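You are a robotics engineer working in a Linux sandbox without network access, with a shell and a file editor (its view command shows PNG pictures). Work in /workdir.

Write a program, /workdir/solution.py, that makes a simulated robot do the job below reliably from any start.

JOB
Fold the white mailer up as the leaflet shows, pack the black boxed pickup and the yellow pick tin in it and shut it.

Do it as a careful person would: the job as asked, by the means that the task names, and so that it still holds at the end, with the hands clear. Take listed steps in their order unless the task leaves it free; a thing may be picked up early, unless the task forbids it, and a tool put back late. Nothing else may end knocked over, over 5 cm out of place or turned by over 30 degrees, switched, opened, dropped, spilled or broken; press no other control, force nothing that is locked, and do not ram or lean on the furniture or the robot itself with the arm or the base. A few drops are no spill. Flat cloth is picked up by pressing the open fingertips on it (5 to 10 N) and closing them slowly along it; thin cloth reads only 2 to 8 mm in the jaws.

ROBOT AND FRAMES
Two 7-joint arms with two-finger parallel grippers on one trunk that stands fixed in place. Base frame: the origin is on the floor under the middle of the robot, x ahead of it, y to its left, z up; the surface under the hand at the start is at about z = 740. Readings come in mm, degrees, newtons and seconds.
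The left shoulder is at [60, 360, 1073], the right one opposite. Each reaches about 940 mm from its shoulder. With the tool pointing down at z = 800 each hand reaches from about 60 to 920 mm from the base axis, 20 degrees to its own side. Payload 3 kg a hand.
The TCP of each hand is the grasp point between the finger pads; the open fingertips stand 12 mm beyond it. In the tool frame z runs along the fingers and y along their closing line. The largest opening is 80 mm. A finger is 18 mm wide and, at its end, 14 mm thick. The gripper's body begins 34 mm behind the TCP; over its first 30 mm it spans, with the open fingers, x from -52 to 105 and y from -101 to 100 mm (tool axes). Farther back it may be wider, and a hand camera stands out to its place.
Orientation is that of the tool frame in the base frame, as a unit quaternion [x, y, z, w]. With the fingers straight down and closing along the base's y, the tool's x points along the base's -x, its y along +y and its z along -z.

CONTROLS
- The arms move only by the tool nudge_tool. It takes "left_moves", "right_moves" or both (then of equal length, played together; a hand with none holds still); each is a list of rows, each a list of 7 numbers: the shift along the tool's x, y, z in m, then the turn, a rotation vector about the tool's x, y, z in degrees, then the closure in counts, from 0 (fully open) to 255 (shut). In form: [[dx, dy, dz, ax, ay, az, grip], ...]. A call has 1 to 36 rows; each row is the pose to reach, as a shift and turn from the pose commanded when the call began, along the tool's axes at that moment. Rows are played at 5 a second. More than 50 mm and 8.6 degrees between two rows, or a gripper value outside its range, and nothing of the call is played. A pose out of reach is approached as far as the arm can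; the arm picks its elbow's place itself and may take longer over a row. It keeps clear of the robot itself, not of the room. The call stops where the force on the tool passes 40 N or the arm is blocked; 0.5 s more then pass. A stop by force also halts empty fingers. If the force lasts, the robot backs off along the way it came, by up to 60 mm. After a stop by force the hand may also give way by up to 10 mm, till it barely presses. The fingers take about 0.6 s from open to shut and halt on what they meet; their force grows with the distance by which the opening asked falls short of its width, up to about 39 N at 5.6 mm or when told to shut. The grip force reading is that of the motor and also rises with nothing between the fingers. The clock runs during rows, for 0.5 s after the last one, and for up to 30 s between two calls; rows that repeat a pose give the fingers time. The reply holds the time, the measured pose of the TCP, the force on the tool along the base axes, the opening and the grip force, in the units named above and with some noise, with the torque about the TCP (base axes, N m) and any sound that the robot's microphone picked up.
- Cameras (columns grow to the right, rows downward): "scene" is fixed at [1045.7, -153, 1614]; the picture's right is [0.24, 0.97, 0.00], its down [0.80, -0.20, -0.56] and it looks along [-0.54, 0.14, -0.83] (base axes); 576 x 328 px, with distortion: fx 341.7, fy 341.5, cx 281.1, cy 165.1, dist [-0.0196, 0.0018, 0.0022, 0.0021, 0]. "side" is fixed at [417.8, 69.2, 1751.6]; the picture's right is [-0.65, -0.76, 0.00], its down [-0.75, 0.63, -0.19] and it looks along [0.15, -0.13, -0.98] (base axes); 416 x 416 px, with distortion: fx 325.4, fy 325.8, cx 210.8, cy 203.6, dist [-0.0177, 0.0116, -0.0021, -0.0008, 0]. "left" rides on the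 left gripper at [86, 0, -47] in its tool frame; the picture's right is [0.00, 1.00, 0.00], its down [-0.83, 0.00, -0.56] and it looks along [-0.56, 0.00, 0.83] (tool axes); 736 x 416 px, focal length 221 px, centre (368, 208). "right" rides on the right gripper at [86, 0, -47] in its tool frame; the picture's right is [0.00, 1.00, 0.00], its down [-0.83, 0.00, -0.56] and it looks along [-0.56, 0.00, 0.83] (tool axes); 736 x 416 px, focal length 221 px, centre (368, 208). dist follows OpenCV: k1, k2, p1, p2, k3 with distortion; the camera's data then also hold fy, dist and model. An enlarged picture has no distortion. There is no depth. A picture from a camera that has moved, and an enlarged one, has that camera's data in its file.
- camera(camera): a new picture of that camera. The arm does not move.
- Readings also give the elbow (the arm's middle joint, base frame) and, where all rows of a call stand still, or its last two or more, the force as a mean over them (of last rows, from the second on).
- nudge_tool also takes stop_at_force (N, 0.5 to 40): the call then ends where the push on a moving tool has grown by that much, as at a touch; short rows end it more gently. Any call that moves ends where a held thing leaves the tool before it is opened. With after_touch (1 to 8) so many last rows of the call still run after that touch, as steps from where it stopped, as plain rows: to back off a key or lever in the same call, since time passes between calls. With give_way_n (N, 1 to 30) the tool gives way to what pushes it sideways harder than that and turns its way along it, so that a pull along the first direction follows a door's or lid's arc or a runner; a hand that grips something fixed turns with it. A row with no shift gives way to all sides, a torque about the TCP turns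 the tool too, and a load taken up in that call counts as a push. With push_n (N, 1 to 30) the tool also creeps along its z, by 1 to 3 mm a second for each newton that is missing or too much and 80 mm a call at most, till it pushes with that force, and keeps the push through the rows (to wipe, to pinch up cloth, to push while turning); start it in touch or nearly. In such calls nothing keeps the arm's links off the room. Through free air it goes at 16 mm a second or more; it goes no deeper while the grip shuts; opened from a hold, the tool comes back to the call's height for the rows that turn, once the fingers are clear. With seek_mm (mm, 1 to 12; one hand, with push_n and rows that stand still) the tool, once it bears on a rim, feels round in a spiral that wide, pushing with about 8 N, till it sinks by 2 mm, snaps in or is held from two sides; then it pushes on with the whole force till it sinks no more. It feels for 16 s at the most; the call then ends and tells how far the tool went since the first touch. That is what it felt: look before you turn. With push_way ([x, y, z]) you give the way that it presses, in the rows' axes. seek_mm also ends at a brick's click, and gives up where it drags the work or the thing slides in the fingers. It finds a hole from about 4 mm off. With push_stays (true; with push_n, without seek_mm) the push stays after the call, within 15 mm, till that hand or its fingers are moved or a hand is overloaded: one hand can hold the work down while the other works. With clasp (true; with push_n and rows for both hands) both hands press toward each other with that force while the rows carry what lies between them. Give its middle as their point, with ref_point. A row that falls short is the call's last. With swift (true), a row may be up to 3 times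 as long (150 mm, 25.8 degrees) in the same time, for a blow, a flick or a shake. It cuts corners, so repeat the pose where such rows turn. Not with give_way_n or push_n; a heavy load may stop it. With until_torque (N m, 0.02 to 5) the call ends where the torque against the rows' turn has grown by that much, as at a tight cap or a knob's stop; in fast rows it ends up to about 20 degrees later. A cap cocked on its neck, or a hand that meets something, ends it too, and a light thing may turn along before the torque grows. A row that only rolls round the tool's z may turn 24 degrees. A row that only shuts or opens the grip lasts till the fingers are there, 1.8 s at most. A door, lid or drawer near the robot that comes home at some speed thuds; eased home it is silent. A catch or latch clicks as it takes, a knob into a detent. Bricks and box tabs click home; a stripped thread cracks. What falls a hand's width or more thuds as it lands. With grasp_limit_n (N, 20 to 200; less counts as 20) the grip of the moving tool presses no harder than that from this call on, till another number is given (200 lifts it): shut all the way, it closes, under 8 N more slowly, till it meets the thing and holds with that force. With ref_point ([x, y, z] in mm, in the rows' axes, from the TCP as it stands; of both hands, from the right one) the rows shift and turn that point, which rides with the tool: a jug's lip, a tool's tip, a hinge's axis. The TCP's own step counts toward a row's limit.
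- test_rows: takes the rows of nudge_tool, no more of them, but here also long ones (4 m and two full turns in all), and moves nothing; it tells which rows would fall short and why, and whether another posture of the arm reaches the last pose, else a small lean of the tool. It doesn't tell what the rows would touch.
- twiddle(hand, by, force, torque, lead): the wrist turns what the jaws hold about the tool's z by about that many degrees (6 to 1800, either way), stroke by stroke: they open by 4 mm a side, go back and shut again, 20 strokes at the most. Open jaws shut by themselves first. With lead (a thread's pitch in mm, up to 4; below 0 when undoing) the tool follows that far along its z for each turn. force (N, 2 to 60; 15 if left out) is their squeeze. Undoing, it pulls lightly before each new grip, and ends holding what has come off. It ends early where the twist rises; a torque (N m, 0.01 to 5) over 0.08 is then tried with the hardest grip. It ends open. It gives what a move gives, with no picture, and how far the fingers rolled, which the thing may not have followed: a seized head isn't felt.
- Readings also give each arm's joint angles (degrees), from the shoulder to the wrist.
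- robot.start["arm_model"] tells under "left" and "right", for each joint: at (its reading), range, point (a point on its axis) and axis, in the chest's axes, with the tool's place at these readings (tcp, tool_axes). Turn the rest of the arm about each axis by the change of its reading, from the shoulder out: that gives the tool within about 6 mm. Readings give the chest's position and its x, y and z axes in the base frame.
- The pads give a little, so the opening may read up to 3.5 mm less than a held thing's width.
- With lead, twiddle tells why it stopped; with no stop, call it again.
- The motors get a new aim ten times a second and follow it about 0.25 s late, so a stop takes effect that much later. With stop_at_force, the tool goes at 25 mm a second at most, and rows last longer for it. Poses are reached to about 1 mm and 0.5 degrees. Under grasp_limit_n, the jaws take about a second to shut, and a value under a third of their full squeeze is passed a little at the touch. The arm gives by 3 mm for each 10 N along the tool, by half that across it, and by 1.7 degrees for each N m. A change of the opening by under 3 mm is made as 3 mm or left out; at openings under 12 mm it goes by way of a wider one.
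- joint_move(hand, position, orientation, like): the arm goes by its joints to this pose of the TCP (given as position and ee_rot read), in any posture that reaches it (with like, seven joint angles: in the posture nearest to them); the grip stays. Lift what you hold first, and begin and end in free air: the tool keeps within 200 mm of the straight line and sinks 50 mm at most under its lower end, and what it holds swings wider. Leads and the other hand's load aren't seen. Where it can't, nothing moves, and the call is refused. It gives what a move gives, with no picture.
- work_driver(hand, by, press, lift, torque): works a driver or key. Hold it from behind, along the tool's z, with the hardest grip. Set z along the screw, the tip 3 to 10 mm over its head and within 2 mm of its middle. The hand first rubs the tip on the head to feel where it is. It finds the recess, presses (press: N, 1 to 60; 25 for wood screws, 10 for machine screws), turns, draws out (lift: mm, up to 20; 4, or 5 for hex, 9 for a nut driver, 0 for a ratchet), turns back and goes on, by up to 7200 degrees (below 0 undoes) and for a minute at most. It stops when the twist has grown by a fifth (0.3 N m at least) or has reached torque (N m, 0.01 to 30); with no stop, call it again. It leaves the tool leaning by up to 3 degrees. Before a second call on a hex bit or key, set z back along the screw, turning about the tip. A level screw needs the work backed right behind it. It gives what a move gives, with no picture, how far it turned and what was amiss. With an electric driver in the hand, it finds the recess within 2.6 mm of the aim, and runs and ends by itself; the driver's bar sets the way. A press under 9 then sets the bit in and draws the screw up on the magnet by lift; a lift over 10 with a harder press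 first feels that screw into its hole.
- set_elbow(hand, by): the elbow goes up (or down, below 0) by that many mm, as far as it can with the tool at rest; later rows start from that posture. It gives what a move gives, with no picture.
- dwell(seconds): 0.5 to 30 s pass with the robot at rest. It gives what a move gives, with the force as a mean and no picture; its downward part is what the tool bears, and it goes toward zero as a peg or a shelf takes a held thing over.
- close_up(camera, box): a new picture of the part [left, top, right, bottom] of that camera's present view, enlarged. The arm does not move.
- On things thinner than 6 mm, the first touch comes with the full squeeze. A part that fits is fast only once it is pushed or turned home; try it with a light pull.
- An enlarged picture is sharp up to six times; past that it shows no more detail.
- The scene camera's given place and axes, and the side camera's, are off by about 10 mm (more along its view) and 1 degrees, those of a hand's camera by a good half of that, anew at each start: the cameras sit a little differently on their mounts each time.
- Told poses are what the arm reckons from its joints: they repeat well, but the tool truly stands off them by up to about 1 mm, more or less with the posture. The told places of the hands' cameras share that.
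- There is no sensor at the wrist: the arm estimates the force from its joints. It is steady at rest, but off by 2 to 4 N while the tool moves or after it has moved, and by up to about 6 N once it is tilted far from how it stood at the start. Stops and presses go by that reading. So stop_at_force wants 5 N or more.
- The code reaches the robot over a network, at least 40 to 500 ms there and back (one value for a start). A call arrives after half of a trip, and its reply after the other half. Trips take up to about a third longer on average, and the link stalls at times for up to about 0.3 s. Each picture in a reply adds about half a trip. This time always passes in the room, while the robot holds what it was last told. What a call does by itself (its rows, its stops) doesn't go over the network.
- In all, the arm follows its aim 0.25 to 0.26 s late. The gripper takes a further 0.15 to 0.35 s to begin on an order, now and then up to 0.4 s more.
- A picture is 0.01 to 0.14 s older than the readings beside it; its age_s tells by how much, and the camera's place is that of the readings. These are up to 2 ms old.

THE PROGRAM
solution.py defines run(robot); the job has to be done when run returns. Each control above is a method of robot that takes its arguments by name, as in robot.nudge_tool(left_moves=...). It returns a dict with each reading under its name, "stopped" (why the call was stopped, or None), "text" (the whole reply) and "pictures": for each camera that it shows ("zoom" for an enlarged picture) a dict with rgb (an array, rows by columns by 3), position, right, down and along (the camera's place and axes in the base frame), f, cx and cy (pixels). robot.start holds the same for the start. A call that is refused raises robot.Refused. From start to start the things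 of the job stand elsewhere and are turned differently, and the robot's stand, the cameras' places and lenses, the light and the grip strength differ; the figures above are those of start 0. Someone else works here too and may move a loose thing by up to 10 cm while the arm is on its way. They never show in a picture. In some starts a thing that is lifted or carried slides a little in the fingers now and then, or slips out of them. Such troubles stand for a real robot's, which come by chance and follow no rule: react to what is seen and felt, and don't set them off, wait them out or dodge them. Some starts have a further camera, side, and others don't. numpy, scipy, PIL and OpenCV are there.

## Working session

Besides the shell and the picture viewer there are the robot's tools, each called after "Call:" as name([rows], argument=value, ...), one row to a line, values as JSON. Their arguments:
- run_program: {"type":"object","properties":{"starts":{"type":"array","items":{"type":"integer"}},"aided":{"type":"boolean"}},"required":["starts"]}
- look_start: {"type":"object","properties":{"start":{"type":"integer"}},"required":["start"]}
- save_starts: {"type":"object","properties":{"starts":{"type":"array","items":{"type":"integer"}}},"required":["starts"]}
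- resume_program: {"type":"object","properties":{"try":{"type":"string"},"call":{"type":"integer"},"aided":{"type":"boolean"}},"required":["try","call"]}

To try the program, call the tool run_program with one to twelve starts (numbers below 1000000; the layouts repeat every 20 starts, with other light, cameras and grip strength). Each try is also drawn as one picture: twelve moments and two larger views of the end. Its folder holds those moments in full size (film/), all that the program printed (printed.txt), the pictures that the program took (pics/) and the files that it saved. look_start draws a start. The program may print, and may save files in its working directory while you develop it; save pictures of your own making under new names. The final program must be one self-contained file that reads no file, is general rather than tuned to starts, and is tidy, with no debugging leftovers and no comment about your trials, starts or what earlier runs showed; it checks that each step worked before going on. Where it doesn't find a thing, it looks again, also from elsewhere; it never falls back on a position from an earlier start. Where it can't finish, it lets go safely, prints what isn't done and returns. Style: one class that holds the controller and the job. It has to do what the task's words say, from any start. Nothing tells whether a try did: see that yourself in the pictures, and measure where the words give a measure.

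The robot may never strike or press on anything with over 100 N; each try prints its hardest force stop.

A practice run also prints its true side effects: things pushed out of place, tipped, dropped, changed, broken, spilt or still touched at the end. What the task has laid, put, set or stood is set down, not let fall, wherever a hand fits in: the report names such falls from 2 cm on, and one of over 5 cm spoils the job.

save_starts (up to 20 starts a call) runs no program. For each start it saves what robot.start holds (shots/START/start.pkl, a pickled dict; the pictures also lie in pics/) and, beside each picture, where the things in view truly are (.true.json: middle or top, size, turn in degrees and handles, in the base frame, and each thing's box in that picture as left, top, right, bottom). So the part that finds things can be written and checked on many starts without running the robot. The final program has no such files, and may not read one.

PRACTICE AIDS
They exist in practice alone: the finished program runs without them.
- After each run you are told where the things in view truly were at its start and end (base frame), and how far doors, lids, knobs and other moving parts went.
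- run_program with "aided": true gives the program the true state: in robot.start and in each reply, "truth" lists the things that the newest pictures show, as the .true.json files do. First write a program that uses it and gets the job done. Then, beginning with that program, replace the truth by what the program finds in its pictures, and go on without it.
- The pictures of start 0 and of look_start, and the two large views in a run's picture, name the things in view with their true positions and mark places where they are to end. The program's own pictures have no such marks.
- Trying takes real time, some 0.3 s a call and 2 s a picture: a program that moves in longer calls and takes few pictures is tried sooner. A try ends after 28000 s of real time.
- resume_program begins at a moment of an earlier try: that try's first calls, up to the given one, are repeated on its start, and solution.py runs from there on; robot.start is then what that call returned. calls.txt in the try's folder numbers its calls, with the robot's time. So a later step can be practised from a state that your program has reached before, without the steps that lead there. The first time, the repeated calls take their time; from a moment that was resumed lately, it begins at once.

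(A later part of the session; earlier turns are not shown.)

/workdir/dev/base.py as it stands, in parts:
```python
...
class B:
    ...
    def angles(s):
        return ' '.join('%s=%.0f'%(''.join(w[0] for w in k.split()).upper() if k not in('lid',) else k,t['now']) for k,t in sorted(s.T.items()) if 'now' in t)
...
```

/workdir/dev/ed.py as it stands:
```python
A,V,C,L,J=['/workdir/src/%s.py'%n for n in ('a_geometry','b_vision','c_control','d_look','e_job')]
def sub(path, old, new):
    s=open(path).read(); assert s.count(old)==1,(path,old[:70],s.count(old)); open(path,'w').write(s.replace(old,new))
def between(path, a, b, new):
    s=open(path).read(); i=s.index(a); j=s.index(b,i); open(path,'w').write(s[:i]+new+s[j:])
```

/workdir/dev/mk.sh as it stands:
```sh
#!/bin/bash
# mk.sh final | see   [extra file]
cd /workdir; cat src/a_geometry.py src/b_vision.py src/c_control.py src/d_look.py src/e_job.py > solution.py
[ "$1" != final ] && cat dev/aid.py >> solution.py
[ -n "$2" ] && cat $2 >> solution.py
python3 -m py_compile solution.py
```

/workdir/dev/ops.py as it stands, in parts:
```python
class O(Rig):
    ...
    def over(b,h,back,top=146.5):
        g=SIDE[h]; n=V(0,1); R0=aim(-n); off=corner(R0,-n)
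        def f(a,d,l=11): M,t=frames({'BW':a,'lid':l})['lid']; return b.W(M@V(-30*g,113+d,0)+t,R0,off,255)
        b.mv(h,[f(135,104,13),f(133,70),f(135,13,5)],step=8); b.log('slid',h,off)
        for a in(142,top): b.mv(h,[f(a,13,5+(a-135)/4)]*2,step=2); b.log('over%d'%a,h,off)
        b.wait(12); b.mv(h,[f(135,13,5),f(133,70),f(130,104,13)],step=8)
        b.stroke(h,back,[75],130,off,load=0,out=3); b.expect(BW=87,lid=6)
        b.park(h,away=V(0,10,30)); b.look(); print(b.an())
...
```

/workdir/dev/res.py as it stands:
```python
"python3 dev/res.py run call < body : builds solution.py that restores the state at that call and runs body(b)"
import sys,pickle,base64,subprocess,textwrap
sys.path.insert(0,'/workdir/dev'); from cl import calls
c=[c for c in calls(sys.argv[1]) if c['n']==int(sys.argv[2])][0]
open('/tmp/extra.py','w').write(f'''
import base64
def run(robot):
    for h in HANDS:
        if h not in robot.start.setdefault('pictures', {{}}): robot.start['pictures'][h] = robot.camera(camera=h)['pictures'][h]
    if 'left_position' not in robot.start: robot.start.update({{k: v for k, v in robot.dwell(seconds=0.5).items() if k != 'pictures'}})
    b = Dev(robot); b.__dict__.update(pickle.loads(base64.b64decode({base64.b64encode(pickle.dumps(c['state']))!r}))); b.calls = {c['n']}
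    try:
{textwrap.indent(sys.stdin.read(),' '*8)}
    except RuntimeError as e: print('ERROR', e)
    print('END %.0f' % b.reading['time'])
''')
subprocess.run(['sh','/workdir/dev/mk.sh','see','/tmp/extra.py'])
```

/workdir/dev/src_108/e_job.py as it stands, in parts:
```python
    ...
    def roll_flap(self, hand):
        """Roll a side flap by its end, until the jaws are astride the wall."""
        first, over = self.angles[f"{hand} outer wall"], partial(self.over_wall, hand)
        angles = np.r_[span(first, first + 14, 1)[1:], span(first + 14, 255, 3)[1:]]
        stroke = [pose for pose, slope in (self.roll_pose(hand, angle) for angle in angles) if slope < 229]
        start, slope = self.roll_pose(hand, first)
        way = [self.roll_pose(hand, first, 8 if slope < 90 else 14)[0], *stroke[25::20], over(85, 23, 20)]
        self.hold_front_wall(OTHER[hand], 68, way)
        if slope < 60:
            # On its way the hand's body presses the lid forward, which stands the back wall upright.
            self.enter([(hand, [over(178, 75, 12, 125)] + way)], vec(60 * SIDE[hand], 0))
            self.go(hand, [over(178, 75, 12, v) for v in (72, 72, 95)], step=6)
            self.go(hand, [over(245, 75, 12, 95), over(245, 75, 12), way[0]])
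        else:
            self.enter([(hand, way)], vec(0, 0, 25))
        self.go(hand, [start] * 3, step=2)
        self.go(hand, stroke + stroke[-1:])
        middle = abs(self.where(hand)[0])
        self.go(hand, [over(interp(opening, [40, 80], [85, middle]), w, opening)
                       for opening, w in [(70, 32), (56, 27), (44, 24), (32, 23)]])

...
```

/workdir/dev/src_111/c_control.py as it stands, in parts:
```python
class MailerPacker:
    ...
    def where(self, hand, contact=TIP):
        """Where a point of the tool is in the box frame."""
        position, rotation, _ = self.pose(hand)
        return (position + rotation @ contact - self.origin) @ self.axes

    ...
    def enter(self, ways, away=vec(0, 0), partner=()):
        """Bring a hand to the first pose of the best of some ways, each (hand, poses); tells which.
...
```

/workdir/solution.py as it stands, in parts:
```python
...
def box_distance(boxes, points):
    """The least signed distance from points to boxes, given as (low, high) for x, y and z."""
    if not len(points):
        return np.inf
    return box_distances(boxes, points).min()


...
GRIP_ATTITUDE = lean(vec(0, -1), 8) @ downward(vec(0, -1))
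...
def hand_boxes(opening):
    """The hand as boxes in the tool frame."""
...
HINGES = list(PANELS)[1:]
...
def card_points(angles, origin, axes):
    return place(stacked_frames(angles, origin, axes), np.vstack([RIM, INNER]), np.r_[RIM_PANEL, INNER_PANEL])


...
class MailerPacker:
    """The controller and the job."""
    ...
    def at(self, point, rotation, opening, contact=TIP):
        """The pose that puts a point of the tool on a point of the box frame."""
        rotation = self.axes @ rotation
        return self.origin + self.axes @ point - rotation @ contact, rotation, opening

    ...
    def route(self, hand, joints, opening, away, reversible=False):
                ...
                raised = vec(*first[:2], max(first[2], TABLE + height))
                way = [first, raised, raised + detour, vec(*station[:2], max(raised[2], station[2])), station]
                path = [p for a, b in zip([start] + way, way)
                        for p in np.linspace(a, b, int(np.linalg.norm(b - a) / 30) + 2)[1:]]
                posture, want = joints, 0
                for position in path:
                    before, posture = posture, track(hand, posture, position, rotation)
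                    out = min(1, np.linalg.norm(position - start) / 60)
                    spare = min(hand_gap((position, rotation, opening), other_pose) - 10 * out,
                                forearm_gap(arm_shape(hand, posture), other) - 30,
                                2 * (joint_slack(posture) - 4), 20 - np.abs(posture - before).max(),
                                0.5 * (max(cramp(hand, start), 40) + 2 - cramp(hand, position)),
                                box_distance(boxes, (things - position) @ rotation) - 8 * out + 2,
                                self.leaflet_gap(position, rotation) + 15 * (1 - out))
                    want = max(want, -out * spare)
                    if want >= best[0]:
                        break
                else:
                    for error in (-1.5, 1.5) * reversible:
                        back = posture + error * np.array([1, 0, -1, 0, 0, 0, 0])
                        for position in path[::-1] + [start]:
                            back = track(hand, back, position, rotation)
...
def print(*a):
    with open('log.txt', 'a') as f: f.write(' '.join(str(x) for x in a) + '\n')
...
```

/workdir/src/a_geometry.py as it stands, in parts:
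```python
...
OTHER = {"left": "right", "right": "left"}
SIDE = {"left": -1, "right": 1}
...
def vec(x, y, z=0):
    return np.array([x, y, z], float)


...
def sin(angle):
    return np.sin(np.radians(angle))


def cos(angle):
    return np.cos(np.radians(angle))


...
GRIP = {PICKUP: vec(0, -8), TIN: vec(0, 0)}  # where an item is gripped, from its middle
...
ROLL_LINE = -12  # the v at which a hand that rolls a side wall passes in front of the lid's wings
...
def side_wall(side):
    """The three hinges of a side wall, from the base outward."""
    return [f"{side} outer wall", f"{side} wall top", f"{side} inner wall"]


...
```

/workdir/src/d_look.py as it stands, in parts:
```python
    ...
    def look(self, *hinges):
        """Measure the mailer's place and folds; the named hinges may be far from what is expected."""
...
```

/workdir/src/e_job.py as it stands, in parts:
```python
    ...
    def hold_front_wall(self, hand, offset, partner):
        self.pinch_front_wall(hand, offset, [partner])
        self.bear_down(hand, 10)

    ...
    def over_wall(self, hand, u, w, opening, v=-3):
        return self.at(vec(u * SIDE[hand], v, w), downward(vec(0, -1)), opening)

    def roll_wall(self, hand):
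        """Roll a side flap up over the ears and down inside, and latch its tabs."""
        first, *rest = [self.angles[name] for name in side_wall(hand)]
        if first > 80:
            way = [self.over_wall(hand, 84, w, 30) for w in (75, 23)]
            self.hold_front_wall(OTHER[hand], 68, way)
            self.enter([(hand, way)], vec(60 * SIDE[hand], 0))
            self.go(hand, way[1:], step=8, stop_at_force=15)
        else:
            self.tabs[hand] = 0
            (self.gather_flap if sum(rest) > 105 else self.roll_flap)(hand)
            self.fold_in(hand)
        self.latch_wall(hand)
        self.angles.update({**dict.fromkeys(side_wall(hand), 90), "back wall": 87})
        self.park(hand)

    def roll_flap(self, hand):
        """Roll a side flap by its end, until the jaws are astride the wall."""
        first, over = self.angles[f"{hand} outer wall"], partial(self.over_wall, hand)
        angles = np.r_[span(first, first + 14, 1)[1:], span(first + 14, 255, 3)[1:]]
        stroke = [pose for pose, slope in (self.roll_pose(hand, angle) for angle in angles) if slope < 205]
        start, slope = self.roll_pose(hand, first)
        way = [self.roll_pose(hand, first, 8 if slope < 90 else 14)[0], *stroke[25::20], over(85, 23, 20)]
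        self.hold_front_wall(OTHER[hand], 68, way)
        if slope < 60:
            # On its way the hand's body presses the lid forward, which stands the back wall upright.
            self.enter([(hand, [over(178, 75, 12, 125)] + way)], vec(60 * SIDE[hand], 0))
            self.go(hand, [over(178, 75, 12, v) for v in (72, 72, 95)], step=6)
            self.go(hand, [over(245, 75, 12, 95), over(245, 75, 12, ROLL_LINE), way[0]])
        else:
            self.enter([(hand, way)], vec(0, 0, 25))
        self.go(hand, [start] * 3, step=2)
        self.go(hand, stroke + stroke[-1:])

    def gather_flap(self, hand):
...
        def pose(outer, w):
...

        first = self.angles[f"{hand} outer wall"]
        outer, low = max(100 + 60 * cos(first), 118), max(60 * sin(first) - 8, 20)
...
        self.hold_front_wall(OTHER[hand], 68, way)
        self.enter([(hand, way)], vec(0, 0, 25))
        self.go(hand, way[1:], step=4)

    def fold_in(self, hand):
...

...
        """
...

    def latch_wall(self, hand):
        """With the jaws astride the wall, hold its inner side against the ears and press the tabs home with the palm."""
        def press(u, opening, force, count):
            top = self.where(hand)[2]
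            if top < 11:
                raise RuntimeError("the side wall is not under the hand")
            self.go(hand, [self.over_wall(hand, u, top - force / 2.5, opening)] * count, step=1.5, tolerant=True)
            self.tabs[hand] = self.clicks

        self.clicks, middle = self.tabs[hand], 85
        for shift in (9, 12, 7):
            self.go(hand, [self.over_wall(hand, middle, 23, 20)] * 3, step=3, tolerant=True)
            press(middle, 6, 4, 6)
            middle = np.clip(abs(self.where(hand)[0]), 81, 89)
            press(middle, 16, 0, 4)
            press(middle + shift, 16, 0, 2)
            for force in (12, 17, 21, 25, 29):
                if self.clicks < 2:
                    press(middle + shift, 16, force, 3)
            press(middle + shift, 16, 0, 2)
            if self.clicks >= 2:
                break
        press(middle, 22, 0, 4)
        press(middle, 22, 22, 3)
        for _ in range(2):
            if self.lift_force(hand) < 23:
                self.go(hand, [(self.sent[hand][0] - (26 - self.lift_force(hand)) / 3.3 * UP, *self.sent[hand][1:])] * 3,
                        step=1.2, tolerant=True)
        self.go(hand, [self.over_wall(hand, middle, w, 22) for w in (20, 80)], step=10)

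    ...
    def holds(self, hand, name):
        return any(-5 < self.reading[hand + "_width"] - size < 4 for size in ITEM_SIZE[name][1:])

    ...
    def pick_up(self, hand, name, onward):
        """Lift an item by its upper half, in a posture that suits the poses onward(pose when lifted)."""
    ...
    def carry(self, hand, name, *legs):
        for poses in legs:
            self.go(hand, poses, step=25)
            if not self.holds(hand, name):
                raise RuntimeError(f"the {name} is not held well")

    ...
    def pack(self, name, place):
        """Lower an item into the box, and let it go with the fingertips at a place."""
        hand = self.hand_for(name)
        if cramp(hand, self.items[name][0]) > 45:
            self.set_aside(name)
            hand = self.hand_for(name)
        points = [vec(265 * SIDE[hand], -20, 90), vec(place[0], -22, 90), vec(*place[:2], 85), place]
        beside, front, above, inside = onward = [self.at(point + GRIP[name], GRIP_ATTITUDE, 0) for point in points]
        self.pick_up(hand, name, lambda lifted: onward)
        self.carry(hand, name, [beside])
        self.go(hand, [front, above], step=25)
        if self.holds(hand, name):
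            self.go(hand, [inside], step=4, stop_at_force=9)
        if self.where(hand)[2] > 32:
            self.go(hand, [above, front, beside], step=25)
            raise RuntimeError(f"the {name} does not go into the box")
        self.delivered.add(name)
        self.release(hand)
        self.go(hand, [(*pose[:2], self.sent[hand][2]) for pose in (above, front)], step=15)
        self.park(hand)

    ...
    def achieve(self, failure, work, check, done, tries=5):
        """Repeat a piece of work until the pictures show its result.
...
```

Call:
resume_program(try="108_start105", call=553, aided=true)

```text
start 105: the program ran to its end; ended at 1604 s after 57 calls; force stops 3, the hardest at 45 N; side effects: none; picture: runs/117_start105/film.png
truly, at the start (base frame, mm): white mailer middle [566.0, 23.0, 741.0], turned -38.0 degrees; black boxed pickup middle [580.0, 334.0, 749.0], turned 82.0 degrees; white mailer inside top [568.0, 26.0, 743.0], turned -38.0 degrees; yellow pick tin middle [566.0, -330.0, 748.0], turned -74.0 degrees; white mailer left back ear middle [530.0, 155.0, 741.0], turned to 0.0 degrees (shut 90.0, open 0.0); white mailer left lid wing middle [590.0, 214.0, 741.0], turned to 0.0 degrees (shut 90.0, open 0.0); white mailer left inner wall middle [421.0, 136.0, 741.0], turned to 0.0 degrees (shut 90.0, open 0.0); white mailer left wall top middle [447.0, 116.0, 741.0], turned to 0.0 degrees (shut 90.0, open 0.0); white mailer left outer wall middle [472.0, 96.0, 741.0], turned to -0.0 degrees (shut 90.0, open 0.0); white mailer right front ear middle [601.0, -109.0, 741.0], turned to -0.0 degrees (shut 90.0, open 0.0); white mailer back wall middle [617.0, 89.0, 741.0], turned to -0.0 degrees (shut 90.0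, open 0.0); white mailer lid middle [667.0, 154.0, 741.0], turned to -0.0 degrees (shut 90.0, open 0.0); white mailer right inner wall middle [710.0, -90.0, 741.0], turned to 0.0 degrees (shut 90.0, open 0.0); white mailer tuck flap middle [715.0, 215.0, 741.0], turned to -0.0 degrees (shut 90.0, open 0.0); white mailer right wall top middle [685.0, -70.0, 741.0], turned to 0.0 degrees (shut 90.0, open 0.0); white mailer left front ear middle [429.0, 25.0, 741.0], turned to -0.0 degrees (shut 90.0, open 0.0)
truly, at the end (base frame, mm): white mailer middle [460.0, -21.0, 741.0], turned -91.0 degrees; black boxed pickup middle [580.0, 334.0, 749.0], turned 82.0 degrees; white mailer inside top [464.0, -21.0, 743.0], turned -91.0 degrees; yellow pick tin middle [566.0, -330.0, 748.0], turned -74.0 degrees; white mailer left lid wing middle [519.0, 76.0, 853.0], turned to 0.3 degrees (shut 90.0, open 0.0); white mailer right lid wing middle [506.0, -118.0, 853.0], turned to 26.7 degrees (shut 90.0, open 0.0); white mailer tuck flap middle [506.0, -22.0, 929.0], turned to 19.6 degrees (shut 90.0, open 0.0); white mailer right wall top middle [458.0, -147.0, 792.0], turned to 4.5 degrees (shut 90.0, open 0.0); white mailer right inner wall middle [459.0, -122.0, 805.0], turned to 100.0 degrees (shut 90.0, open 0.0); white mailer left wall top middle [462.0, 64.0, 801.0], turned to 87.3 degrees (shut 90.0, open 0.0); white mailer lid middle [518.0, -22.0, 853.0], turned to 7.0 degrees (shut 90.0, open 0.0); white mailer right outer wall middle [458.0, -127.0, 765.0], turned to 53.0 degrees (shut 90.0, open 0.0); white mailer right back ear middle [492.0, -109.0, 772.0], turned to 83.0 degrees (shut 90.0, open 0.0); white mailer left back ear middle [495.0, 63.0, 772.0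], turned to 89.4 degrees (shut 90.0, open 0.0); white mailer left outer wall middle [462.0, 67.0, 771.0], turned to 89.5 degrees (shut 90.0, open 0.0); white mailer left inner wall middle [462.0, 60.0, 772.0], turned to 91.9 degrees (shut 90.0, open 0.0)
truly, parts that move: white mailer left back ear turns from 90 (shut) to 0 (open) degrees: 0 at the start, 0 to 89.5 on the way, 89.4 at the end; white mailer left lid wing turns from 90 (shut) to 0 (open) degrees: 0 at the start, 0 to 0.3 on the way, 0.3 at the end; white mailer left inner wall turns from 90 (shut) to 0 (open) degrees: 0 at the start, 0 to 91.9 on the way, 91.9 at the end; white mailer left wall top turns from 90 (shut) to 0 (open) degrees: 0 at the start, 0 to 87.9 on the way, 87.3 at the end; white mailer left outer wall turns from 90 (shut) to 0 (open) degrees: -0 at the start, -0 to 89.5 on the way, 89.5 at the end; white mailer right front ear turns from 90 (shut) to 0 (open) degrees: -0 at the start, -0 to 88.5 on the way, 88.4 at the end; white mailer back wall turns from 90 (shut) to 0 (open) degrees: -0 at the start, -0 to 88.7 on the way, 85 at the end; white mailer lid turns from 90 (shut) to 0 (open) degrees: -0 at the start, -0 to 9.5 on the way, 7 at the end
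```

```bash
cd /workdir && export PYTHONPATH=dev:$PYTHONPATH && cat runs/117_start105/log.txt; python3 dev/cl.py 117_start105 561 575 right ROW RWT RIW RLW
```

```text
  >1 463,-20,-90 FW=91 BW=84 lid=12 TF=20 LFE=90 LBE=79 LOW=89 LWT=90 LIW=88 RFE=91 RBE=87 RLW=-3 ROW=58 RIW=117 q0.78 ERR [19.3 -0.9] -1.5 lid:7! RLW:46! RWT:6! RIW:109!
#557 roll_wall right
  STOP 565 row 9 (right hand):  44 N (t
Interrupted: stopped in row 9 (right hand): the force on the tool passed its limit at 44 N (the readings are from after the stop); the commanded pose is now the measured one
  >2 460,-21,-91 ROW=54 RIW=113 q0.75 lid:8! RLW:36! RWT:5! RIW:105!
  items3 pickup err [ 0.9 -0.9] -1 pick tin err [0.9 1.1] 0
#583 roll_wall right
  STOP 591 row 10 (right hand):  45 N (
Interrupted: stopped in row 10 (right hand): the force on the tool passed its limit at 45 N (the readings are from after the stop); the commanded pose is now the measured one
  >4 459,-22,-91 BW=81 RIW=106 q0.73 lid:7! LIW:92! RLW:27! RWT:4! RIW:100!
  items5 pickup err [ 0.9 -0.8] -1 pick tin err [0.9 1.2] 0
ERROR not latched
END 1603
561 nudge l p [201.   39.6 306. ] F [1.9 1.4 0.4] w80.1 g0.0 RIW=108.8 
562 nudge l p [201.   39.5 306.1] F [1.8 1.4 0.4] w80.1 g0.1 RIW=108.8 
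563 joint  p [299.4 151.7 107.7] F [ 1.3 -1.1  0.5] w80.1 g0.1 RIW=108.8 
564 nudge r p [ 91.6 -10.7  95.6] F [ 2.7 -1.6 10.8] w80.1 g0.1 ROW=57.7 RWT=5.4 RIW=108.5 RLW=45.8 
565 nudge r p [90.2 -8.6 87.3] F [ 2.6 -0.1  6.2] w80.1 g0.1 ROW=55.5 RWT=4.9 RIW=105.1 RLW=39.2 STOP
566 nudge r p [90.4 -8.5 98.5] F [ 0.2  0.1 -0.6] w80.1 g0.0 ROW=55.0 RWT=4.9 RIW=104.6 RLW=36.2 
567 nudge r p [299.  153.  109.8] F [1.  0.9 0.5] w80.1 g0.1 RIW=104.7 
568 nudge l p [298.9 152.7 110. ] F [1.  1.  0.4] w80.1 g0.1 RIW=104.7 
569 nudge l p [298.9 152.7 110. ] F [1.5 0.4 0.4] w80.1 g0.0 RIW=104.7 
570 nudge l p [298.3 152.5 110.1] F [ 1.2 -0.1  1.1] w80.1 g0.0 ROW=55.0 RWT=4.9 RIW=104.7 RLW=35.8 
571 joint  p [298.6 152.5 109.9] F [1.5 0.1 0.9] w80.1 g0.1 ROW=55.0 RWT=4.9 RIW=104.7 RLW=35.8 
572 dwell  p [298.5 152.5 109.9] F [1.4 0.3 0.9] w80.1 g0.0 ROW=55.0 RWT=4.9 RIW=104.7 RLW=35.8 
573 joint  p [201.   35.9 305.2] F [1.8 1.2 1.3] w80.1 g0.0 ROW=55.0 RWT=4.9 RIW=104.7 RLW=35.8 
574 dwell  p [201.2  36.  305.4] F [1.7 1.2 1.4] w80.1 g0.1 ROW=55.0 RWT=4.9 RIW=104.7 RLW=35.8 
```

```bash
cd /workdir && export PYTHONPATH=dev:$PYTHONPATH && python3 - <<'E'
from ed import *
sub(J,"self.gather_flap if sum(rest) > 105 else self.roll_flap)(hand)\n","self.gather_flap if sum(rest) > 105 else self.roll_flap)(hand)\n            self.fold_in(hand)\n")
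sub(J,"if slope < 229]","if slope < 205]")
between(J,"        middle = abs(self.where(hand)[0])\n        self.go(hand, [over(interp","    def latch_wall",'''
    def gather_flap(self, hand):
        """Get the jaws astride a side flap that has sprung back up, by pushing it with the outer finger."""
        def pose(outer, w):
            return self.over_wall(hand, outer - 40, w, 80, ROLL_LINE)

        first = self.angles[f"{hand} outer wall"]
        outer, low = max(100 + 60 * cos(first), 118), max(60 * sin(first) - 8, 20)
        way = [pose(outer, low + 50), pose(outer, low), pose(117, 46)]
        self.hold_front_wall(OTHER[hand], 68, way)
        self.enter([(hand, way)], vec(0, 0, 25))
        self.go(hand, way[1:], step=4)

    def fold_in(self, hand):
        """Stand a side flap upright with the outer finger, then fold its end down with the inner one.

        The end would lock on the ears' top edge if the wall still leant outward.
        """
        u, v, w = self.where(hand)
        stages = [(abs(u), w, 80, v), (77, 54, 56, ROLL_LINE), (77, 59, 28, ROLL_LINE), (77, 59, 28, ROLL_LINE),
                  (79, 36, 28, -5), (85, 23, 32, -3)]
        self.go(hand, [self.over_wall(hand, *stage) for a, b in zip(stages, stages[1:])
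                       for stage in np.linspace(a, b, 8)[1:]])

''')
E
sed -n '/def roll_wall/,/def latch_wall/p' src/e_job.py
cat > /tmp/slow.py <<'E'
go = b.go
def slow(h, poses, **k):
    if len(poses) == 35 and not k:
        for i in range(0, 35, 7): go(h, poses[i:i + 7])
    else: return go(h, poses, **k)
b.go = slow
E
(cat /tmp/slow.py; cat <<'E'
b.look(*side_wall('right'))
b.achieve('not latched', partial(b.roll_wall, 'right'), partial(b.check_wall, 'right'), lambda slack: b.angles['right outer wall'] > 80 and b.tabs['right'] >= 2, tries=2)
E
) | python3 dev/res.py 108_start105 461
```

```text
    def roll_wall(self, hand):
        """Roll a side flap up over the ears and down inside, and latch its tabs."""
        first, *rest = [self.angles[name] for name in side_wall(hand)]
        if first > 80:
            way = [self.over_wall(hand, 84, w, 30) for w in (75, 23)]
            self.hold_front_wall(OTHER[hand], 68, way)
            self.enter([(hand, way)], vec(60 * SIDE[hand], 0))
            self.go(hand, way[1:], step=8, stop_at_force=15)
        else:
            self.tabs[hand] = 0
            (self.gather_flap if sum(rest) > 105 else self.roll_flap)(hand)
            self.fold_in(hand)
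        self.latch_wall(hand)
        self.angles.update({**dict.fromkeys(side_wall(hand), 90), "back wall": 87})
        self.park(hand)

    def roll_flap(self, hand):
        """Roll a side flap by its end, until the jaws are astride the wall."""
        first, over = self.angles[f"{hand} outer wall"], partial(self.over_wall, hand)
        angles = np.r_[span(first, first + 14, 1)[1:], span(first + 14, 255, 3)[1:]]
        stroke = [pose for pose, slope in (self.roll_pose(hand, angle) for angle in angles) if slope < 205]
        start, slope = self.roll_pose(hand, first)
        way = [self.roll_pose(hand, first, 8 if slope < 90 else 14)[0], *stroke[25::20], over(85, 23, 20)]
        self.hold_front_wall(OTHER[hand], 68, way)
        if slope < 60:
            # On its way the hand's body presses the lid forward, which stands the back wall upright.
            self.enter([(hand, [over(178, 75, 12, 125)] + way)], vec(60 * SIDE[hand], 0))
            self.go(hand, [over(178, 75, 12, v) for v in (72, 72, 95)], step=6)
            self.go(hand, [over(245, 75, 12, 95), over(245, 75, 12, ROLL_LINE), way[0]])
        else:
            self.enter([(hand, way)], vec(0, 0, 25))
        self.go(hand, [start] * 3, step=2)
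        self.go(hand, stroke + stroke[-1:])

    def gather_flap(self, hand):
        """Get the jaws astride a side flap that has sprung back up, by pushing it with the outer finger."""
        def pose(outer, w):
            return self.over_wall(hand, outer - 40, w, 80, ROLL_LINE)

        first = self.angles[f"{hand} outer wall"]
        outer, low = max(100 + 60 * cos(first), 118), max(60 * sin(first) - 8, 20)
        way = [pose(outer, low + 50), pose(outer, low), pose(117, 46)]
        self.hold_front_wall(OTHER[hand], 68, way)
        self.enter([(hand, way)], vec(0, 0, 25))
        self.go(hand, way[1:], step=4)

    def fold_in(self, hand):
        """Stand a side flap upright with the outer finger, then fold its end down with the inner one.

        The end would lock on the ears' top edge if the wall still leant outward.
        """
        u, v, w = self.where(hand)
        stages = [(abs(u), w, 80, v), (77, 54, 56, ROLL_LINE), (77, 59, 28, ROLL_LINE), (77, 59, 28, ROLL_LINE),
                  (79, 36, 28, -5), (85, 23, 32, -3)]
        self.go(hand, [self.over_wall(hand, *stage) for a, b in zip(stages, stages[1:])
                       for stage in np.linspace(a, b, 8)[1:]])

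    def latch_wall(self, hand):
```

Call:
resume_program(try="108_start105", call=460, aided=true)

```text
start 105: the program ran to its end; ended at 1360 s after 46 calls; force stops 0; side effects: none; picture: runs/118_start105/film.png
truly, at the start (base frame, mm): white mailer middle [566.0, 23.0, 741.0], turned -38.0 degrees; black boxed pickup middle [580.0, 334.0, 749.0], turned 82.0 degrees; white mailer inside top [568.0, 26.0, 743.0], turned -38.0 degrees; yellow pick tin middle [566.0, -330.0, 748.0], turned -74.0 degrees; white mailer left back ear middle [530.0, 155.0, 741.0], turned to 0.0 degrees (shut 90.0, open 0.0); white mailer left lid wing middle [590.0, 214.0, 741.0], turned to 0.0 degrees (shut 90.0, open 0.0); white mailer left inner wall middle [421.0, 136.0, 741.0], turned to 0.0 degrees (shut 90.0, open 0.0); white mailer left wall top middle [447.0, 116.0, 741.0], turned to 0.0 degrees (shut 90.0, open 0.0); white mailer left outer wall middle [472.0, 96.0, 741.0], turned to -0.0 degrees (shut 90.0, open 0.0); white mailer right front ear middle [601.0, -109.0, 741.0], turned to -0.0 degrees (shut 90.0, open 0.0); white mailer back wall middle [617.0, 89.0, 741.0], turned to -0.0 degrees (shut 90.0, open 0.0); white mailer lid middle [667.0, 154.0, 741.0], turned to -0.0 degrees (shut 90.0, open 0.0); white mailer right inner wall middle [710.0, -90.0, 741.0], turned to 0.0 degrees (shut 90.0, open 0.0); white mailer tuck flap middle [715.0, 215.0, 741.0], turned to -0.0 degrees (shut 90.0, open 0.0); white mailer right wall top middle [685.0, -70.0, 741.0], turned to 0.0 degrees (shut 90.0, open 0.0); white mailer left front ear middle [429.0, 25.0, 741.0], turned to -0.0 degrees (shut 90.0, open 0.0)
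truly, at the end (base frame, mm): white mailer middle [474.0, -33.0, 741.0], turned -93.0 degrees; black boxed pickup middle [580.0, 334.0, 749.0], turned 82.0 degrees; white mailer inside top [478.0, -33.0, 743.0], turned -93.0 degrees; yellow pick tin middle [566.0, -330.0, 748.0], turned -74.0 degrees; white mailer right lid wing middle [517.0, -134.0, 853.0], turned to -0.5 degrees (shut 90.0, open 0.0); white mailer tuck flap middle [504.0, -34.0, 928.0], turned to 19.6 degrees (shut 90.0, open 0.0); white mailer left lid wing middle [527.0, 63.0, 853.0], turned to 0.3 degrees (shut 90.0, open 0.0); white mailer right wall top middle [469.0, -118.0, 801.0], turned to 87.8 degrees (shut 90.0, open 0.0); white mailer left wall top middle [478.0, 52.0, 801.0], turned to 87.9 degrees (shut 90.0, open 0.0); white mailer lid middle [522.0, -35.0, 853.0], turned to 7.7 degrees (shut 90.0, open 0.0); white mailer right back ear middle [500.0, -119.0, 770.0], turned to 89.5 degrees (shut 90.0, open 0.0); white mailer right outer wall middle [469.0, -121.0, 771.0], turned to 89.5 degrees (shut 90.0, open 0.0); white mailer left front ear middle [448.0, 54.0, 770.0], turned to 89.5 degrees (shut 90.0, open 0.0); white mailer left outer wall middle [478.0, 56.0, 771.0], turned to 89.5 degrees (shut 90.0, open 0.0); white mailer right inner wall middle [469.0, -114.0, 772.0], turned to 91.5 degrees (shut 90.0, open 0.0); white mailer left inner wall middle [478.0, 49.0, 772.0], turned to 91.4 degrees (shut 90.0, open 0.0)
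truly, parts that move: white mailer left back ear turns from 90 (shut) to 0 (open) degrees: 0 at the start, 0 to 89.5 on the way, 89.5 at the end; white mailer left lid wing turns from 90 (shut) to 0 (open) degrees: 0 at the start, 0 to 0.3 on the way, 0.3 at the end; white mailer left inner wall turns from 90 (shut) to 0 (open) degrees: 0 at the start, 0 to 91.4 on the way, 91.4 at the end; white mailer left wall top turns from 90 (shut) to 0 (open) degrees: 0 at the start, 0 to 87.9 on the way, 87.9 at the end; white mailer left outer wall turns from 90 (shut) to 0 (open) degrees: -0 at the start, -0 to 89.5 on the way, 89.5 at the end; white mailer right front ear turns from 90 (shut) to 0 (open) degrees: -0 at the start, -0 to 90.3 on the way, 89.5 at the end; white mailer back wall turns from 90 (shut) to 0 (open) degrees: -0 at the start, -0 to 89.2 on the way, 89.2 at the end; white mailer lid turns from 90 (shut) to 0 (open) degrees: -0 at the start, -0 to 8.2 on the way, 7.7 at the end
```

```bash
cd /workdir && export PYTHONPATH=dev:$PYTHONPATH && R=$(ls runs | tail -1); echo $R; cat runs/$R/log.txt; python3 dev/cl.py $R 476 486 right ROW RWT RIW RBE RFE
```

```text
118_start105
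  >1 474,-33,-93 FW=91 BW=88 lid=8 TF=23 LFE=89 LBE=82 LOW=89 LWT=90 LIW=88 RFE=92 RBE=86 ROW=41 RWT=46 RIW=22 q0.86 ERR [20.2 -1.4] -1.8 RWT:1! RIW:68!
#468 roll_wall right
  heard: click, click
    latch w10/F1/z22/54 w17/F1/z22/49 w18/F-2/z22/54 w17/F5/z19/59 w17/F14/z18/70 w16/F18/z17/81** w18/F0/z18/81** w22/F1/z18/79** w22/F20/z16/89** w22/F26/z16/89**
  >2 472,-33,-93 RBE=83 ROW=90 RWT=90 RIW=88 q0.85 RBE:90!
END 1359
476 nudge r p [163.1 -11.9  82. ] F [ 2.2 -0.5  0.2] w54.6 g0.0 ROW=43.0 RWT=0.9 RIW=70.9 RBE=84.2 RFE=87.9 
477 nudge r p [ 89.4 -12.1  60.8] F [ 2.7 -0.3  0.9] w78.2 g0.2 ROW=78.3 RWT=5.5 RIW=104.7 RBE=88.4 RFE=88.7 
478 nudge r p [ 88.1 -11.6  51.8] F [ 1.4 -0.6  5.8] w78.0 g0.0 ROW=76.0 RWT=6.3 RIW=113.8 RBE=88.1 RFE=88.7 
479 nudge r p [ 77.  -12.1  54.4] F [ 3.  -0.8  1.4] w56.1 g0.5 ROW=75.7 RWT=6.0 RIW=112.1 RBE=88.1 RFE=88.5 
480 nudge r p [ 77.4 -12.3  58.7] F [2.2 0.2 0.8] w28.1 g1.5 ROW=88.1 RWT=5.4 RIW=109.2 RBE=89.3 RFE=89.4 
481 nudge r p [ 77.3 -12.3  58.7] F [2.4 0.6 1. ] w28.1 g0.8 ROW=88.2 RWT=5.4 RIW=109.1 RBE=89.3 RFE=89.4 
482 nudge r p [78.8 -5.6 36.4] F [ 0.6 -0.8  3.3] w27.9 g0.5 ROW=89.7 RWT=9.0 RIW=138.0 RBE=89.5 RFE=89.5 
483 nudge r p [83.1 -3.4 24.5] F [-2.6 -0.3  5.8] w31.6 g1.9 ROW=90.5 RWT=22.9 RIW=135.9 RBE=90.2 RFE=90.2 
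484 nudge r p [82.9 -4.2 23.2] F [-4.1 -0.4  0.5] w20.7 g2.7 ROW=90.6 RWT=30.8 RIW=132.6 RBE=90.2 RFE=90.3 
485 nudge r p [85.  -2.9 21.9] F [ 1.4 -0.3  0.7] w9.7 g12.7 ROW=90.5 RWT=54.4 RIW=123.3 RBE=90.0 RFE=90.0 
486 nudge r p [84.9 -3.  22.1] F [ 0.2 -0.2  0.9] w16.7 g0.5 ROW=90.4 RWT=48.8 RIW=123.9 RBE=90.0 RFE=90.0 
```

```bash
cd /workdir && export PYTHONPATH=dev:$PYTHONPATH && python3 dev/res.py 108_start105 429 <<'E'
go = b.go; once = []
def slow(h, poses, **k):
    if len(poses) == 35 and not k:
        for i in range(0, 35, 7):
            if i == 28 and not once: once.append(1); raise RuntimeError('test')
            go(h, poses[i:i + 7])
    else: return go(h, poses, **k)
b.go = slow
b.look(); b.origin = b.origin + vec(0, 5)
b.achieve('not latched', partial(b.roll_wall, 'right'), partial(b.check_wall, 'right'), lambda slack: b.angles['right outer wall'] > 80 and b.tabs['right'] >= 2, tries=3)
E
```

```text
(no output)
```

Call:
resume_program(try="108_start105", call=428, aided=true)

```text
start 105: the program ran to its end; ended at 1362 s after 80 calls; force stops 1, the hardest at 57 N; side effects: none; picture: runs/119_start105/film.png
truly, at the start (base frame, mm): white mailer middle [566.0, 23.0, 741.0], turned -38.0 degrees; black boxed pickup middle [580.0, 334.0, 749.0], turned 82.0 degrees; white mailer inside top [568.0, 26.0, 743.0], turned -38.0 degrees; yellow pick tin middle [566.0, -330.0, 748.0], turned -74.0 degrees; white mailer left back ear middle [530.0, 155.0, 741.0], turned to 0.0 degrees (shut 90.0, open 0.0); white mailer left lid wing middle [590.0, 214.0, 741.0], turned to 0.0 degrees (shut 90.0, open 0.0); white mailer left inner wall middle [421.0, 136.0, 741.0], turned to 0.0 degrees (shut 90.0, open 0.0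); white mailer left wall top middle [447.0, 116.0, 741.0], turned to 0.0 degrees (shut 90.0, open 0.0); white mailer left outer wall middle [472.0, 96.0, 741.0], turned to -0.0 degrees (shut 90.0, open 0.0); white mailer right front ear middle [601.0, -109.0, 741.0], turned to -0.0 degrees (shut 90.0, open 0.0); white mailer back wall middle [617.0, 89.0, 741.0], turned to -0.0 degrees (shut 90.0, open 0.0); white mailer lid middle [667.0, 154.0, 741.0], turned to -0.0 degrees (shut 90.0, open 0.0); white mailer right inner wall middle [710.0, -90.0, 741.0], turned to 0.0 degrees (shut 90.0, open 0.0); white mailer tuck flap middle [715.0, 215.0, 741.0], turned to -0.0 degrees (shut 90.0, open 0.0); white mailer right wall top middle [685.0, -70.0, 741.0], turned to 0.0 degrees (shut 90.0, open 0.0); white mailer left front ear middle [429.0, 25.0, 741.0], turned to -0.0 degrees (shut 90.0, open 0.0)
truly, at the end (base frame, mm): white mailer middle [455.0, -50.0, 741.0], turned -91.0 degrees; black boxed pickup middle [580.0, 334.0, 749.0], turned 82.0 degrees; white mailer inside top [459.0, -50.0, 743.0], turned -91.0 degrees; yellow pick tin middle [566.0, -330.0, 748.0], turned -74.0 degrees; white mailer right lid wing middle [501.0, -150.0, 853.0], turned to 0.0 degrees (shut 90.0, open 0.0); white mailer tuck flap middle [486.0, -51.0, 928.0], turned to 19.4 degrees (shut 90.0, open 0.0); white mailer left lid wing middle [506.0, 47.0, 853.0], turned to 0.3 degrees (shut 90.0, open 0.0); white mailer right wall top middle [453.0, -135.0, 801.0], turned to 87.9 degrees (shut 90.0, open 0.0); white mailer left wall top middle [457.0, 35.0, 801.0], turned to 87.7 degrees (shut 90.0, open 0.0); white mailer lid middle [503.0, -51.0, 853.0], turned to 7.6 degrees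 (shut 90.0, open 0.0); white mailer right back ear middle [483.0, -136.0, 770.0], turned to 89.5 degrees (shut 90.0, open 0.0); white mailer right outer wall middle [453.0, -139.0, 771.0], turned to 89.5 degrees (shut 90.0, open 0.0); white mailer left outer wall middle [457.0, 38.0, 771.0], turned to 89.5 degrees (shut 90.0, open 0.0); white mailer left front ear middle [426.0, 36.0, 770.0], turned to 89.5 degrees (shut 90.0, open 0.0); white mailer right inner wall middle [453.0, -132.0, 772.0], turned to 91.4 degrees (shut 90.0, open 0.0); white mailer left inner wall middle [457.0, 31.0, 772.0], turned to 91.6 degrees (shut 90.0, open 0.0)
truly, parts that move: white mailer left back ear turns from 90 (shut) to 0 (open) degrees: 0 at the start, 0 to 89.5 on the way, 89.5 at the end; white mailer left lid wing turns from 90 (shut) to 0 (open) degrees: 0 at the start, 0 to 0.3 on the way, 0.3 at the end; white mailer left inner wall turns from 90 (shut) to 0 (open) degrees: 0 at the start, 0 to 91.6 on the way, 91.6 at the end; white mailer left wall top turns from 90 (shut) to 0 (open) degrees: 0 at the start, 0 to 88 on the way, 87.7 at the end; white mailer left outer wall turns from 90 (shut) to 0 (open) degrees: -0 at the start, -0 to 89.5 on the way, 89.5 at the end; white mailer right front ear turns from 90 (shut) to 0 (open) degrees: -0 at the start, -0 to 90.3 on the way, 89.5 at the end; white mailer back wall turns from 90 (shut) to 0 (open) degrees: -0 at the start, -0 to 89.2 on the way, 89.2 at the end; white mailer lid turns from 90 (shut) to 0 (open) degrees: -0 at the start, -0 to 8.5 on the way, 7.6 at the end
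```

```bash
cd /workdir && export PYTHONPATH=dev:$PYTHONPATH && R=$(ls runs | tail -1); echo $R; cat runs/$R/log.txt; python3 dev/cl.py $R 444 451 right ROW RWT RIW RLW;  python3 dev/cl.py $R 470 486 right ROW RWT RIW RLW
```

```text
119_start105
  >1 467,-37,-87 FW=90 BW=87 lid=9 TF=21 LFE=89 LBE=80 LOW=89 LWT=90 LIW=89 RFE=91 RBE=85 RIW=12 q0.91 ERR [27.8 -1.9] 3.1 LBE:89!
#432 roll_wall right
Interrupted: test
  STOP 451 row 6 (right hand):  57 N (t
  >2 456,-48,-91 ROW=49 RWT=54 RIW=16 q0.86 RWT:1! RIW:72!
  items3 pickup err [ 0.9 -1.1] 0 pick tin err [0.9 0.9] 0
#469 roll_wall right
  heard: click, click
    latch w10/F4/z22/54 w16/F1/z22/50 w17/F-1/z22/55 w17/F6/z20/58 w16/F16/z18/72 w16/F20/z17/82** w17/F0/z18/82** w22/F0/z18/81** w22/F21/z16/89** w22/F23/z16/89**
  >4 453,-51,-92 ROW=90 RWT=90 RIW=88 q0.89
END 1361
444 nudge r p [ 88.7 -12.   52. ] F [1.9 0.3 3.2] w77.9 g0.1 ROW=90.3 RWT=11.1 RIW=102.5 RLW=0.0 
445 nudge r p [ 88.8 -12.   52.1] F [1.5 0.7 2.7] w77.9 g0.0 ROW=90.2 RWT=10.8 RIW=102.5 RLW=0.0 
446 nudge r p [ 77.5 -12.2  54.6] F [ 3.2 -0.3  2.4] w55.8 g0.1 ROW=81.0 RWT=8.9 RIW=105.7 RLW=0.0 
447 nudge r p [ 77.5 -12.6  58.9] F [3.5 0.6 0.5] w29.1 g1.4 ROW=90.4 RWT=7.1 RIW=104.2 RLW=0.0 
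448 nudge r p [ 77.4 -12.5  59.2] F [2.7 0.4 0.9] w29.1 g1.7 ROW=90.4 RWT=7.1 RIW=103.6 RLW=0.0 
449 nudge r p [79.2 -5.1 36.6] F [0.8 1.  2.7] w28.2 g0.8 ROW=89.0 RWT=8.4 RIW=135.0 RLW=0.0 
450 nudge r p [79.6 -5.  50.3] F [ 2.1  0.7 -0.5] w28.2 g1.3 ROW=88.4 RWT=5.6 RIW=122.4 RLW=0.0 
451 nudge r p [115.5 -45.9  61.6] F [ 3.8 -0.6  8.2] w28.2 g0.5 ROW=63.2 RWT=6.8 RIW=111.5 RLW=0.0 STOP
470 joint  p [259.2  54.2 311.3] F [ 0.3 -0.6  0.6] w27.9 g0.0 RWT=1.4 RIW=72.1 RLW=0.0 
471 nudge l p [259.3  54.  311.4] F [-0.1 -0.4  0.3] w27.9 g0.1 
472 nudge l p [259.1  54.2 311.4] F [0.3 0.1 0.3] w27.9 g0.1 
473 nudge l p [259.1  54.  311.4] F [0.2 0.1 0.3] w27.9 g0.1 
474 nudge l p [259.2  53.5 311.7] F [0.2 0.  0.3] w27.9 g0.0 
475 joint  p [297.1 155.6 108.3] F [ 0.3 -0.3  0. ] w27.9 g0.1 
476 nudge r p [165.2 -12.4  91.1] F [1.5 0.  0.5] w61.9 g0.1 ROW=50.6 RWT=1.4 RIW=72.1 RLW=0.0 
477 nudge r p [153.2 -11.9  84.5] F [2.  0.3 0.9] w61.9 g0.0 ROW=50.6 RWT=1.4 RIW=76.3 RLW=0.0 
478 nudge r p [ 87.9 -12.2  55.2] F [0.8 0.8 2. ] w78.5 g0.1 ROW=79.4 RWT=5.2 RIW=109.8 RLW=0.0 
479 nudge r p [ 87.8 -12.5  49.7] F [ 0.1 -0.1  2.6] w78.5 g0.0 ROW=78.6 RWT=5.8 RIW=115.2 RLW=0.0 
480 nudge r p [ 77.2 -12.   54.4] F [2.7 1.2 0.6] w55.9 g0.1 ROW=76.7 RWT=5.4 RIW=111.9 RLW=0.0 
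481 nudge r p [ 77.2 -12.4  59.1] F [ 2.   0.8 -0.7] w28.4 g0.6 ROW=89.4 RWT=4.8 RIW=107.7 RLW=0.0 
482 nudge r p [ 77.2 -12.4  59.1] F [ 2.1  1.  -0.3] w28.4 g0.6 ROW=89.5 RWT=4.8 RIW=107.6 RLW=0.0 
483 nudge r p [78.8 -5.3 36.6] F [-0.1  0.6  2.3] w28.2 g0.6 ROW=89.4 RWT=8.0 RIW=136.8 RLW=0.0 
484 nudge r p [83.5 -2.8 24.7] F [-3.5 -1.2  5.7] w32.1 g2.3 ROW=90.5 RWT=20.5 RIW=136.9 RLW=0.0 
485 nudge r p [82.9 -3.3 23.2] F [-5.1 -1.2  1.3] w21.2 g3.4 ROW=90.6 RWT=27.0 RIW=134.2 
486 nudge r p [86.4 -2.6 22. ] F [ 4.2 -0.5  3.7] w9.9 g12.2 ROW=90.5 RWT=54.1 RIW=123.3 RLW=0.0 
```

```bash
cd /workdir && export PYTHONPATH=dev:$PYTHONPATH && python3 - <<'E'
from ed import *
sub(J,'''        u, v, w = self.where(hand)
        stages =''','''        self.angles.update(zip(side_wall(hand), (85, 10, 105)))
        u, v, w = self.where(hand)
        stages =''')
sub(C,'''                    spare = min(hand_gap''','''                    gap = box_distance(boxes, (things - position) @ rotation)
                    spare = min(hand_gap''')
sub(C,'''                                box_distance(boxes, (things - position) @ rotation) - 8 * out + 2,
''','''                                gap + 3 * min(gap + 1, 0) - 8 * out + 2,
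''')
E
sh dev/mk.sh final; python3 - <<'E'
import sys; sys.path.insert(0,'.')
from solution import *
b=MailerPacker.__new__(MailerPacker); b.origin=vec(465,0,740); b.yaw=-90
for lid,tf,bw in ((4,18,89),(8,21,90)):
    A={k:90. for k in HINGES}; A.update({'lid':lid,'tuck flap':tf,'back wall':bw,'left lid wing':0,'right lid wing':0})
    card=card_points(A,b.origin,b.axes)
    for v in (-30,-22,-16,-12,-8,-5):
        g=[]
        for u in (-265,-220,-180,-140,-100,-60,-28):
            p,r,o=b.at(vec(u,v,90),GRIP_ATTITUDE,40); g.append(round(box_distance(hand_boxes(40),(card-p)@r)))
        print(lid,v,g)
E
```

```text
4 -30 [76, 67, 49, 34, 28, 28, 28]
4 -22 [69, 59, 42, 29, 24, 21, 21]
4 -16 [64, 53, 36, 23, 19, 15, 15]
4 -12 [61, 49, 33, 20, 16, 11, 12]
4 -8 [58, 45, 29, 16, 13, 8, 9]
4 -5 [55, 42, 26, 14, 10, 5, 7]
8 -30 [70, 59, 34, 28, 18, 13, 14]
8 -22 [63, 51, 27, 20, 13, 6, 6]
8 -16 [58, 45, 22, 14, 8, 1, 4]
8 -12 [55, 41, 19, 10, 5, -1, 1]
8 -8 [52, 37, 16, 6, 1, -4, -3]
8 -5 [50, 34, 14, 3, 1, -6, -6]
```

```bash
cd /workdir && export PYTHONPATH=dev:$PYTHONPATH && python3 - <<'E'
from ed import *
between(J,"        points = [vec(265 * SIDE[hand], -20, 90)","        self.delivered.add(name)",'''        pose, (u, v, w) = partial(self.at, rotation=GRIP_ATTITUDE, opening=0), place + GRIP[name]
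        onward = [pose(vec(*point)) for point in ((265 * SIDE[hand], -22, 90), (u, -22, 90), (u, v, 85), (u, v, w))]
        beside, front, above, inside = onward
        self.pick_up(hand, name, lambda lifted: onward)
        self.carry(hand, name, [beside])
        if self.go(hand, [front, above], step=25, tolerant=True) and self.holds(hand, name):
            self.go(hand, [inside], step=4, stop_at_force=9)
        u, v, w = self.where(hand)
        if w > 32:
            self.go(hand, [pose(vec(u, v, 85)), pose(vec(u, -22, 90)), beside], step=25)
            raise RuntimeError(f"the {name} does not go into the box")
''')
sub(J,"self.go(hand, [(*pose[:2], self.sent[hand][2]) for pose in (above, front)], step=15)","self.go(hand, [(p, r, self.sent[hand][2]) for p, r, _ in (above, front)], step=15)")
E
sed -n '/    def pack/,/def check_packing/p' src/e_job.py; cat dev/dryall.sh; FAR=40 sh dev/dryall.sh 2>&1 | tail -70
```

```text
    def pack(self, name, place):
        """Lower an item into the box, and let it go with the fingertips at a place."""
        hand = self.hand_for(name)
        if cramp(hand, self.items[name][0]) > 45:
            self.set_aside(name)
            hand = self.hand_for(name)
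        pose, (u, v, w) = partial(self.at, rotation=GRIP_ATTITUDE, opening=0), place + GRIP[name]
        onward = [pose(vec(*point)) for point in ((265 * SIDE[hand], -22, 90), (u, -22, 90), (u, v, 85), (u, v, w))]
        beside, front, above, inside = onward
        self.pick_up(hand, name, lambda lifted: onward)
        self.carry(hand, name, [beside])
        if self.go(hand, [front, above], step=25, tolerant=True) and self.holds(hand, name):
            self.go(hand, [inside], step=4, stop_at_force=9)
        u, v, w = self.where(hand)
        if w > 32:
            self.go(hand, [pose(vec(u, v, 85)), pose(vec(u, -22, 90)), beside], step=25)
            raise RuntimeError(f"the {name} does not go into the box")
        self.delivered.add(name)
        self.release(hand)
        self.go(hand, [(p, r, self.sent[hand][2]) for p, r, _ in (above, front)], step=15)
        self.park(hand)

    def check_packing(self, name):
cd /workdir; sh dev/mk.sh see && (N=${N:-8} timeout 560 python3 dev/dry.py 0 1 2 3 4 5 6 7 8 9 > /tmp/d1.txt & N=${N:-8} timeout 560 python3 dev/dry.py 10 11 12 13 14 15 16 17 18 19 > /tmp/d2.txt; wait; cat /tmp/d1.txt /tmp/d2.txt | grep -v '#.* slide' | awk '/^[0-9]/{printf "\n%s %s",$1,$4;next}{$1=$1;printf " |%s",$0}')

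0 cpu=16
1 cpu=19
2 cpu=16
3 cpu=22
4 cpu=26
5 cpu=18
6 cpu=17
7 cpu=17
8 cpu=17
9 cpu=17
10 cpu=23 |ROUTE right 7 [ 64.3 -38.4 30.6]
11 cpu=19
12 cpu=24
13 cpu=18
14 cpu=32 |ROUTE right 7 [ 43.6 -38.4 30.7] |TIGHT fold_ear right fore 200 joint -4 leaflet 107 item 51 |ROUTE right 15 [ 68. -52. 78.4] |TIGHT fold_ear right fore 200 joint -4 leaflet 107 item 57 |ROUTE right 9 [ 68. -52. 78.4] |TIGHT roll_wall right fore 200 joint 2 leaflet 131 item 132
15 cpu=17
16 cpu=22 |ROUTE right 7 [ 55. -38.5 30.3]
17 cpu=17
18 cpu=23 |TIGHT slide left fore 156 joint 3 leaflet 200 item 44 |TIGHT slide left fore 125 joint 3 leaflet 61 item 53
19 cpu=25
```

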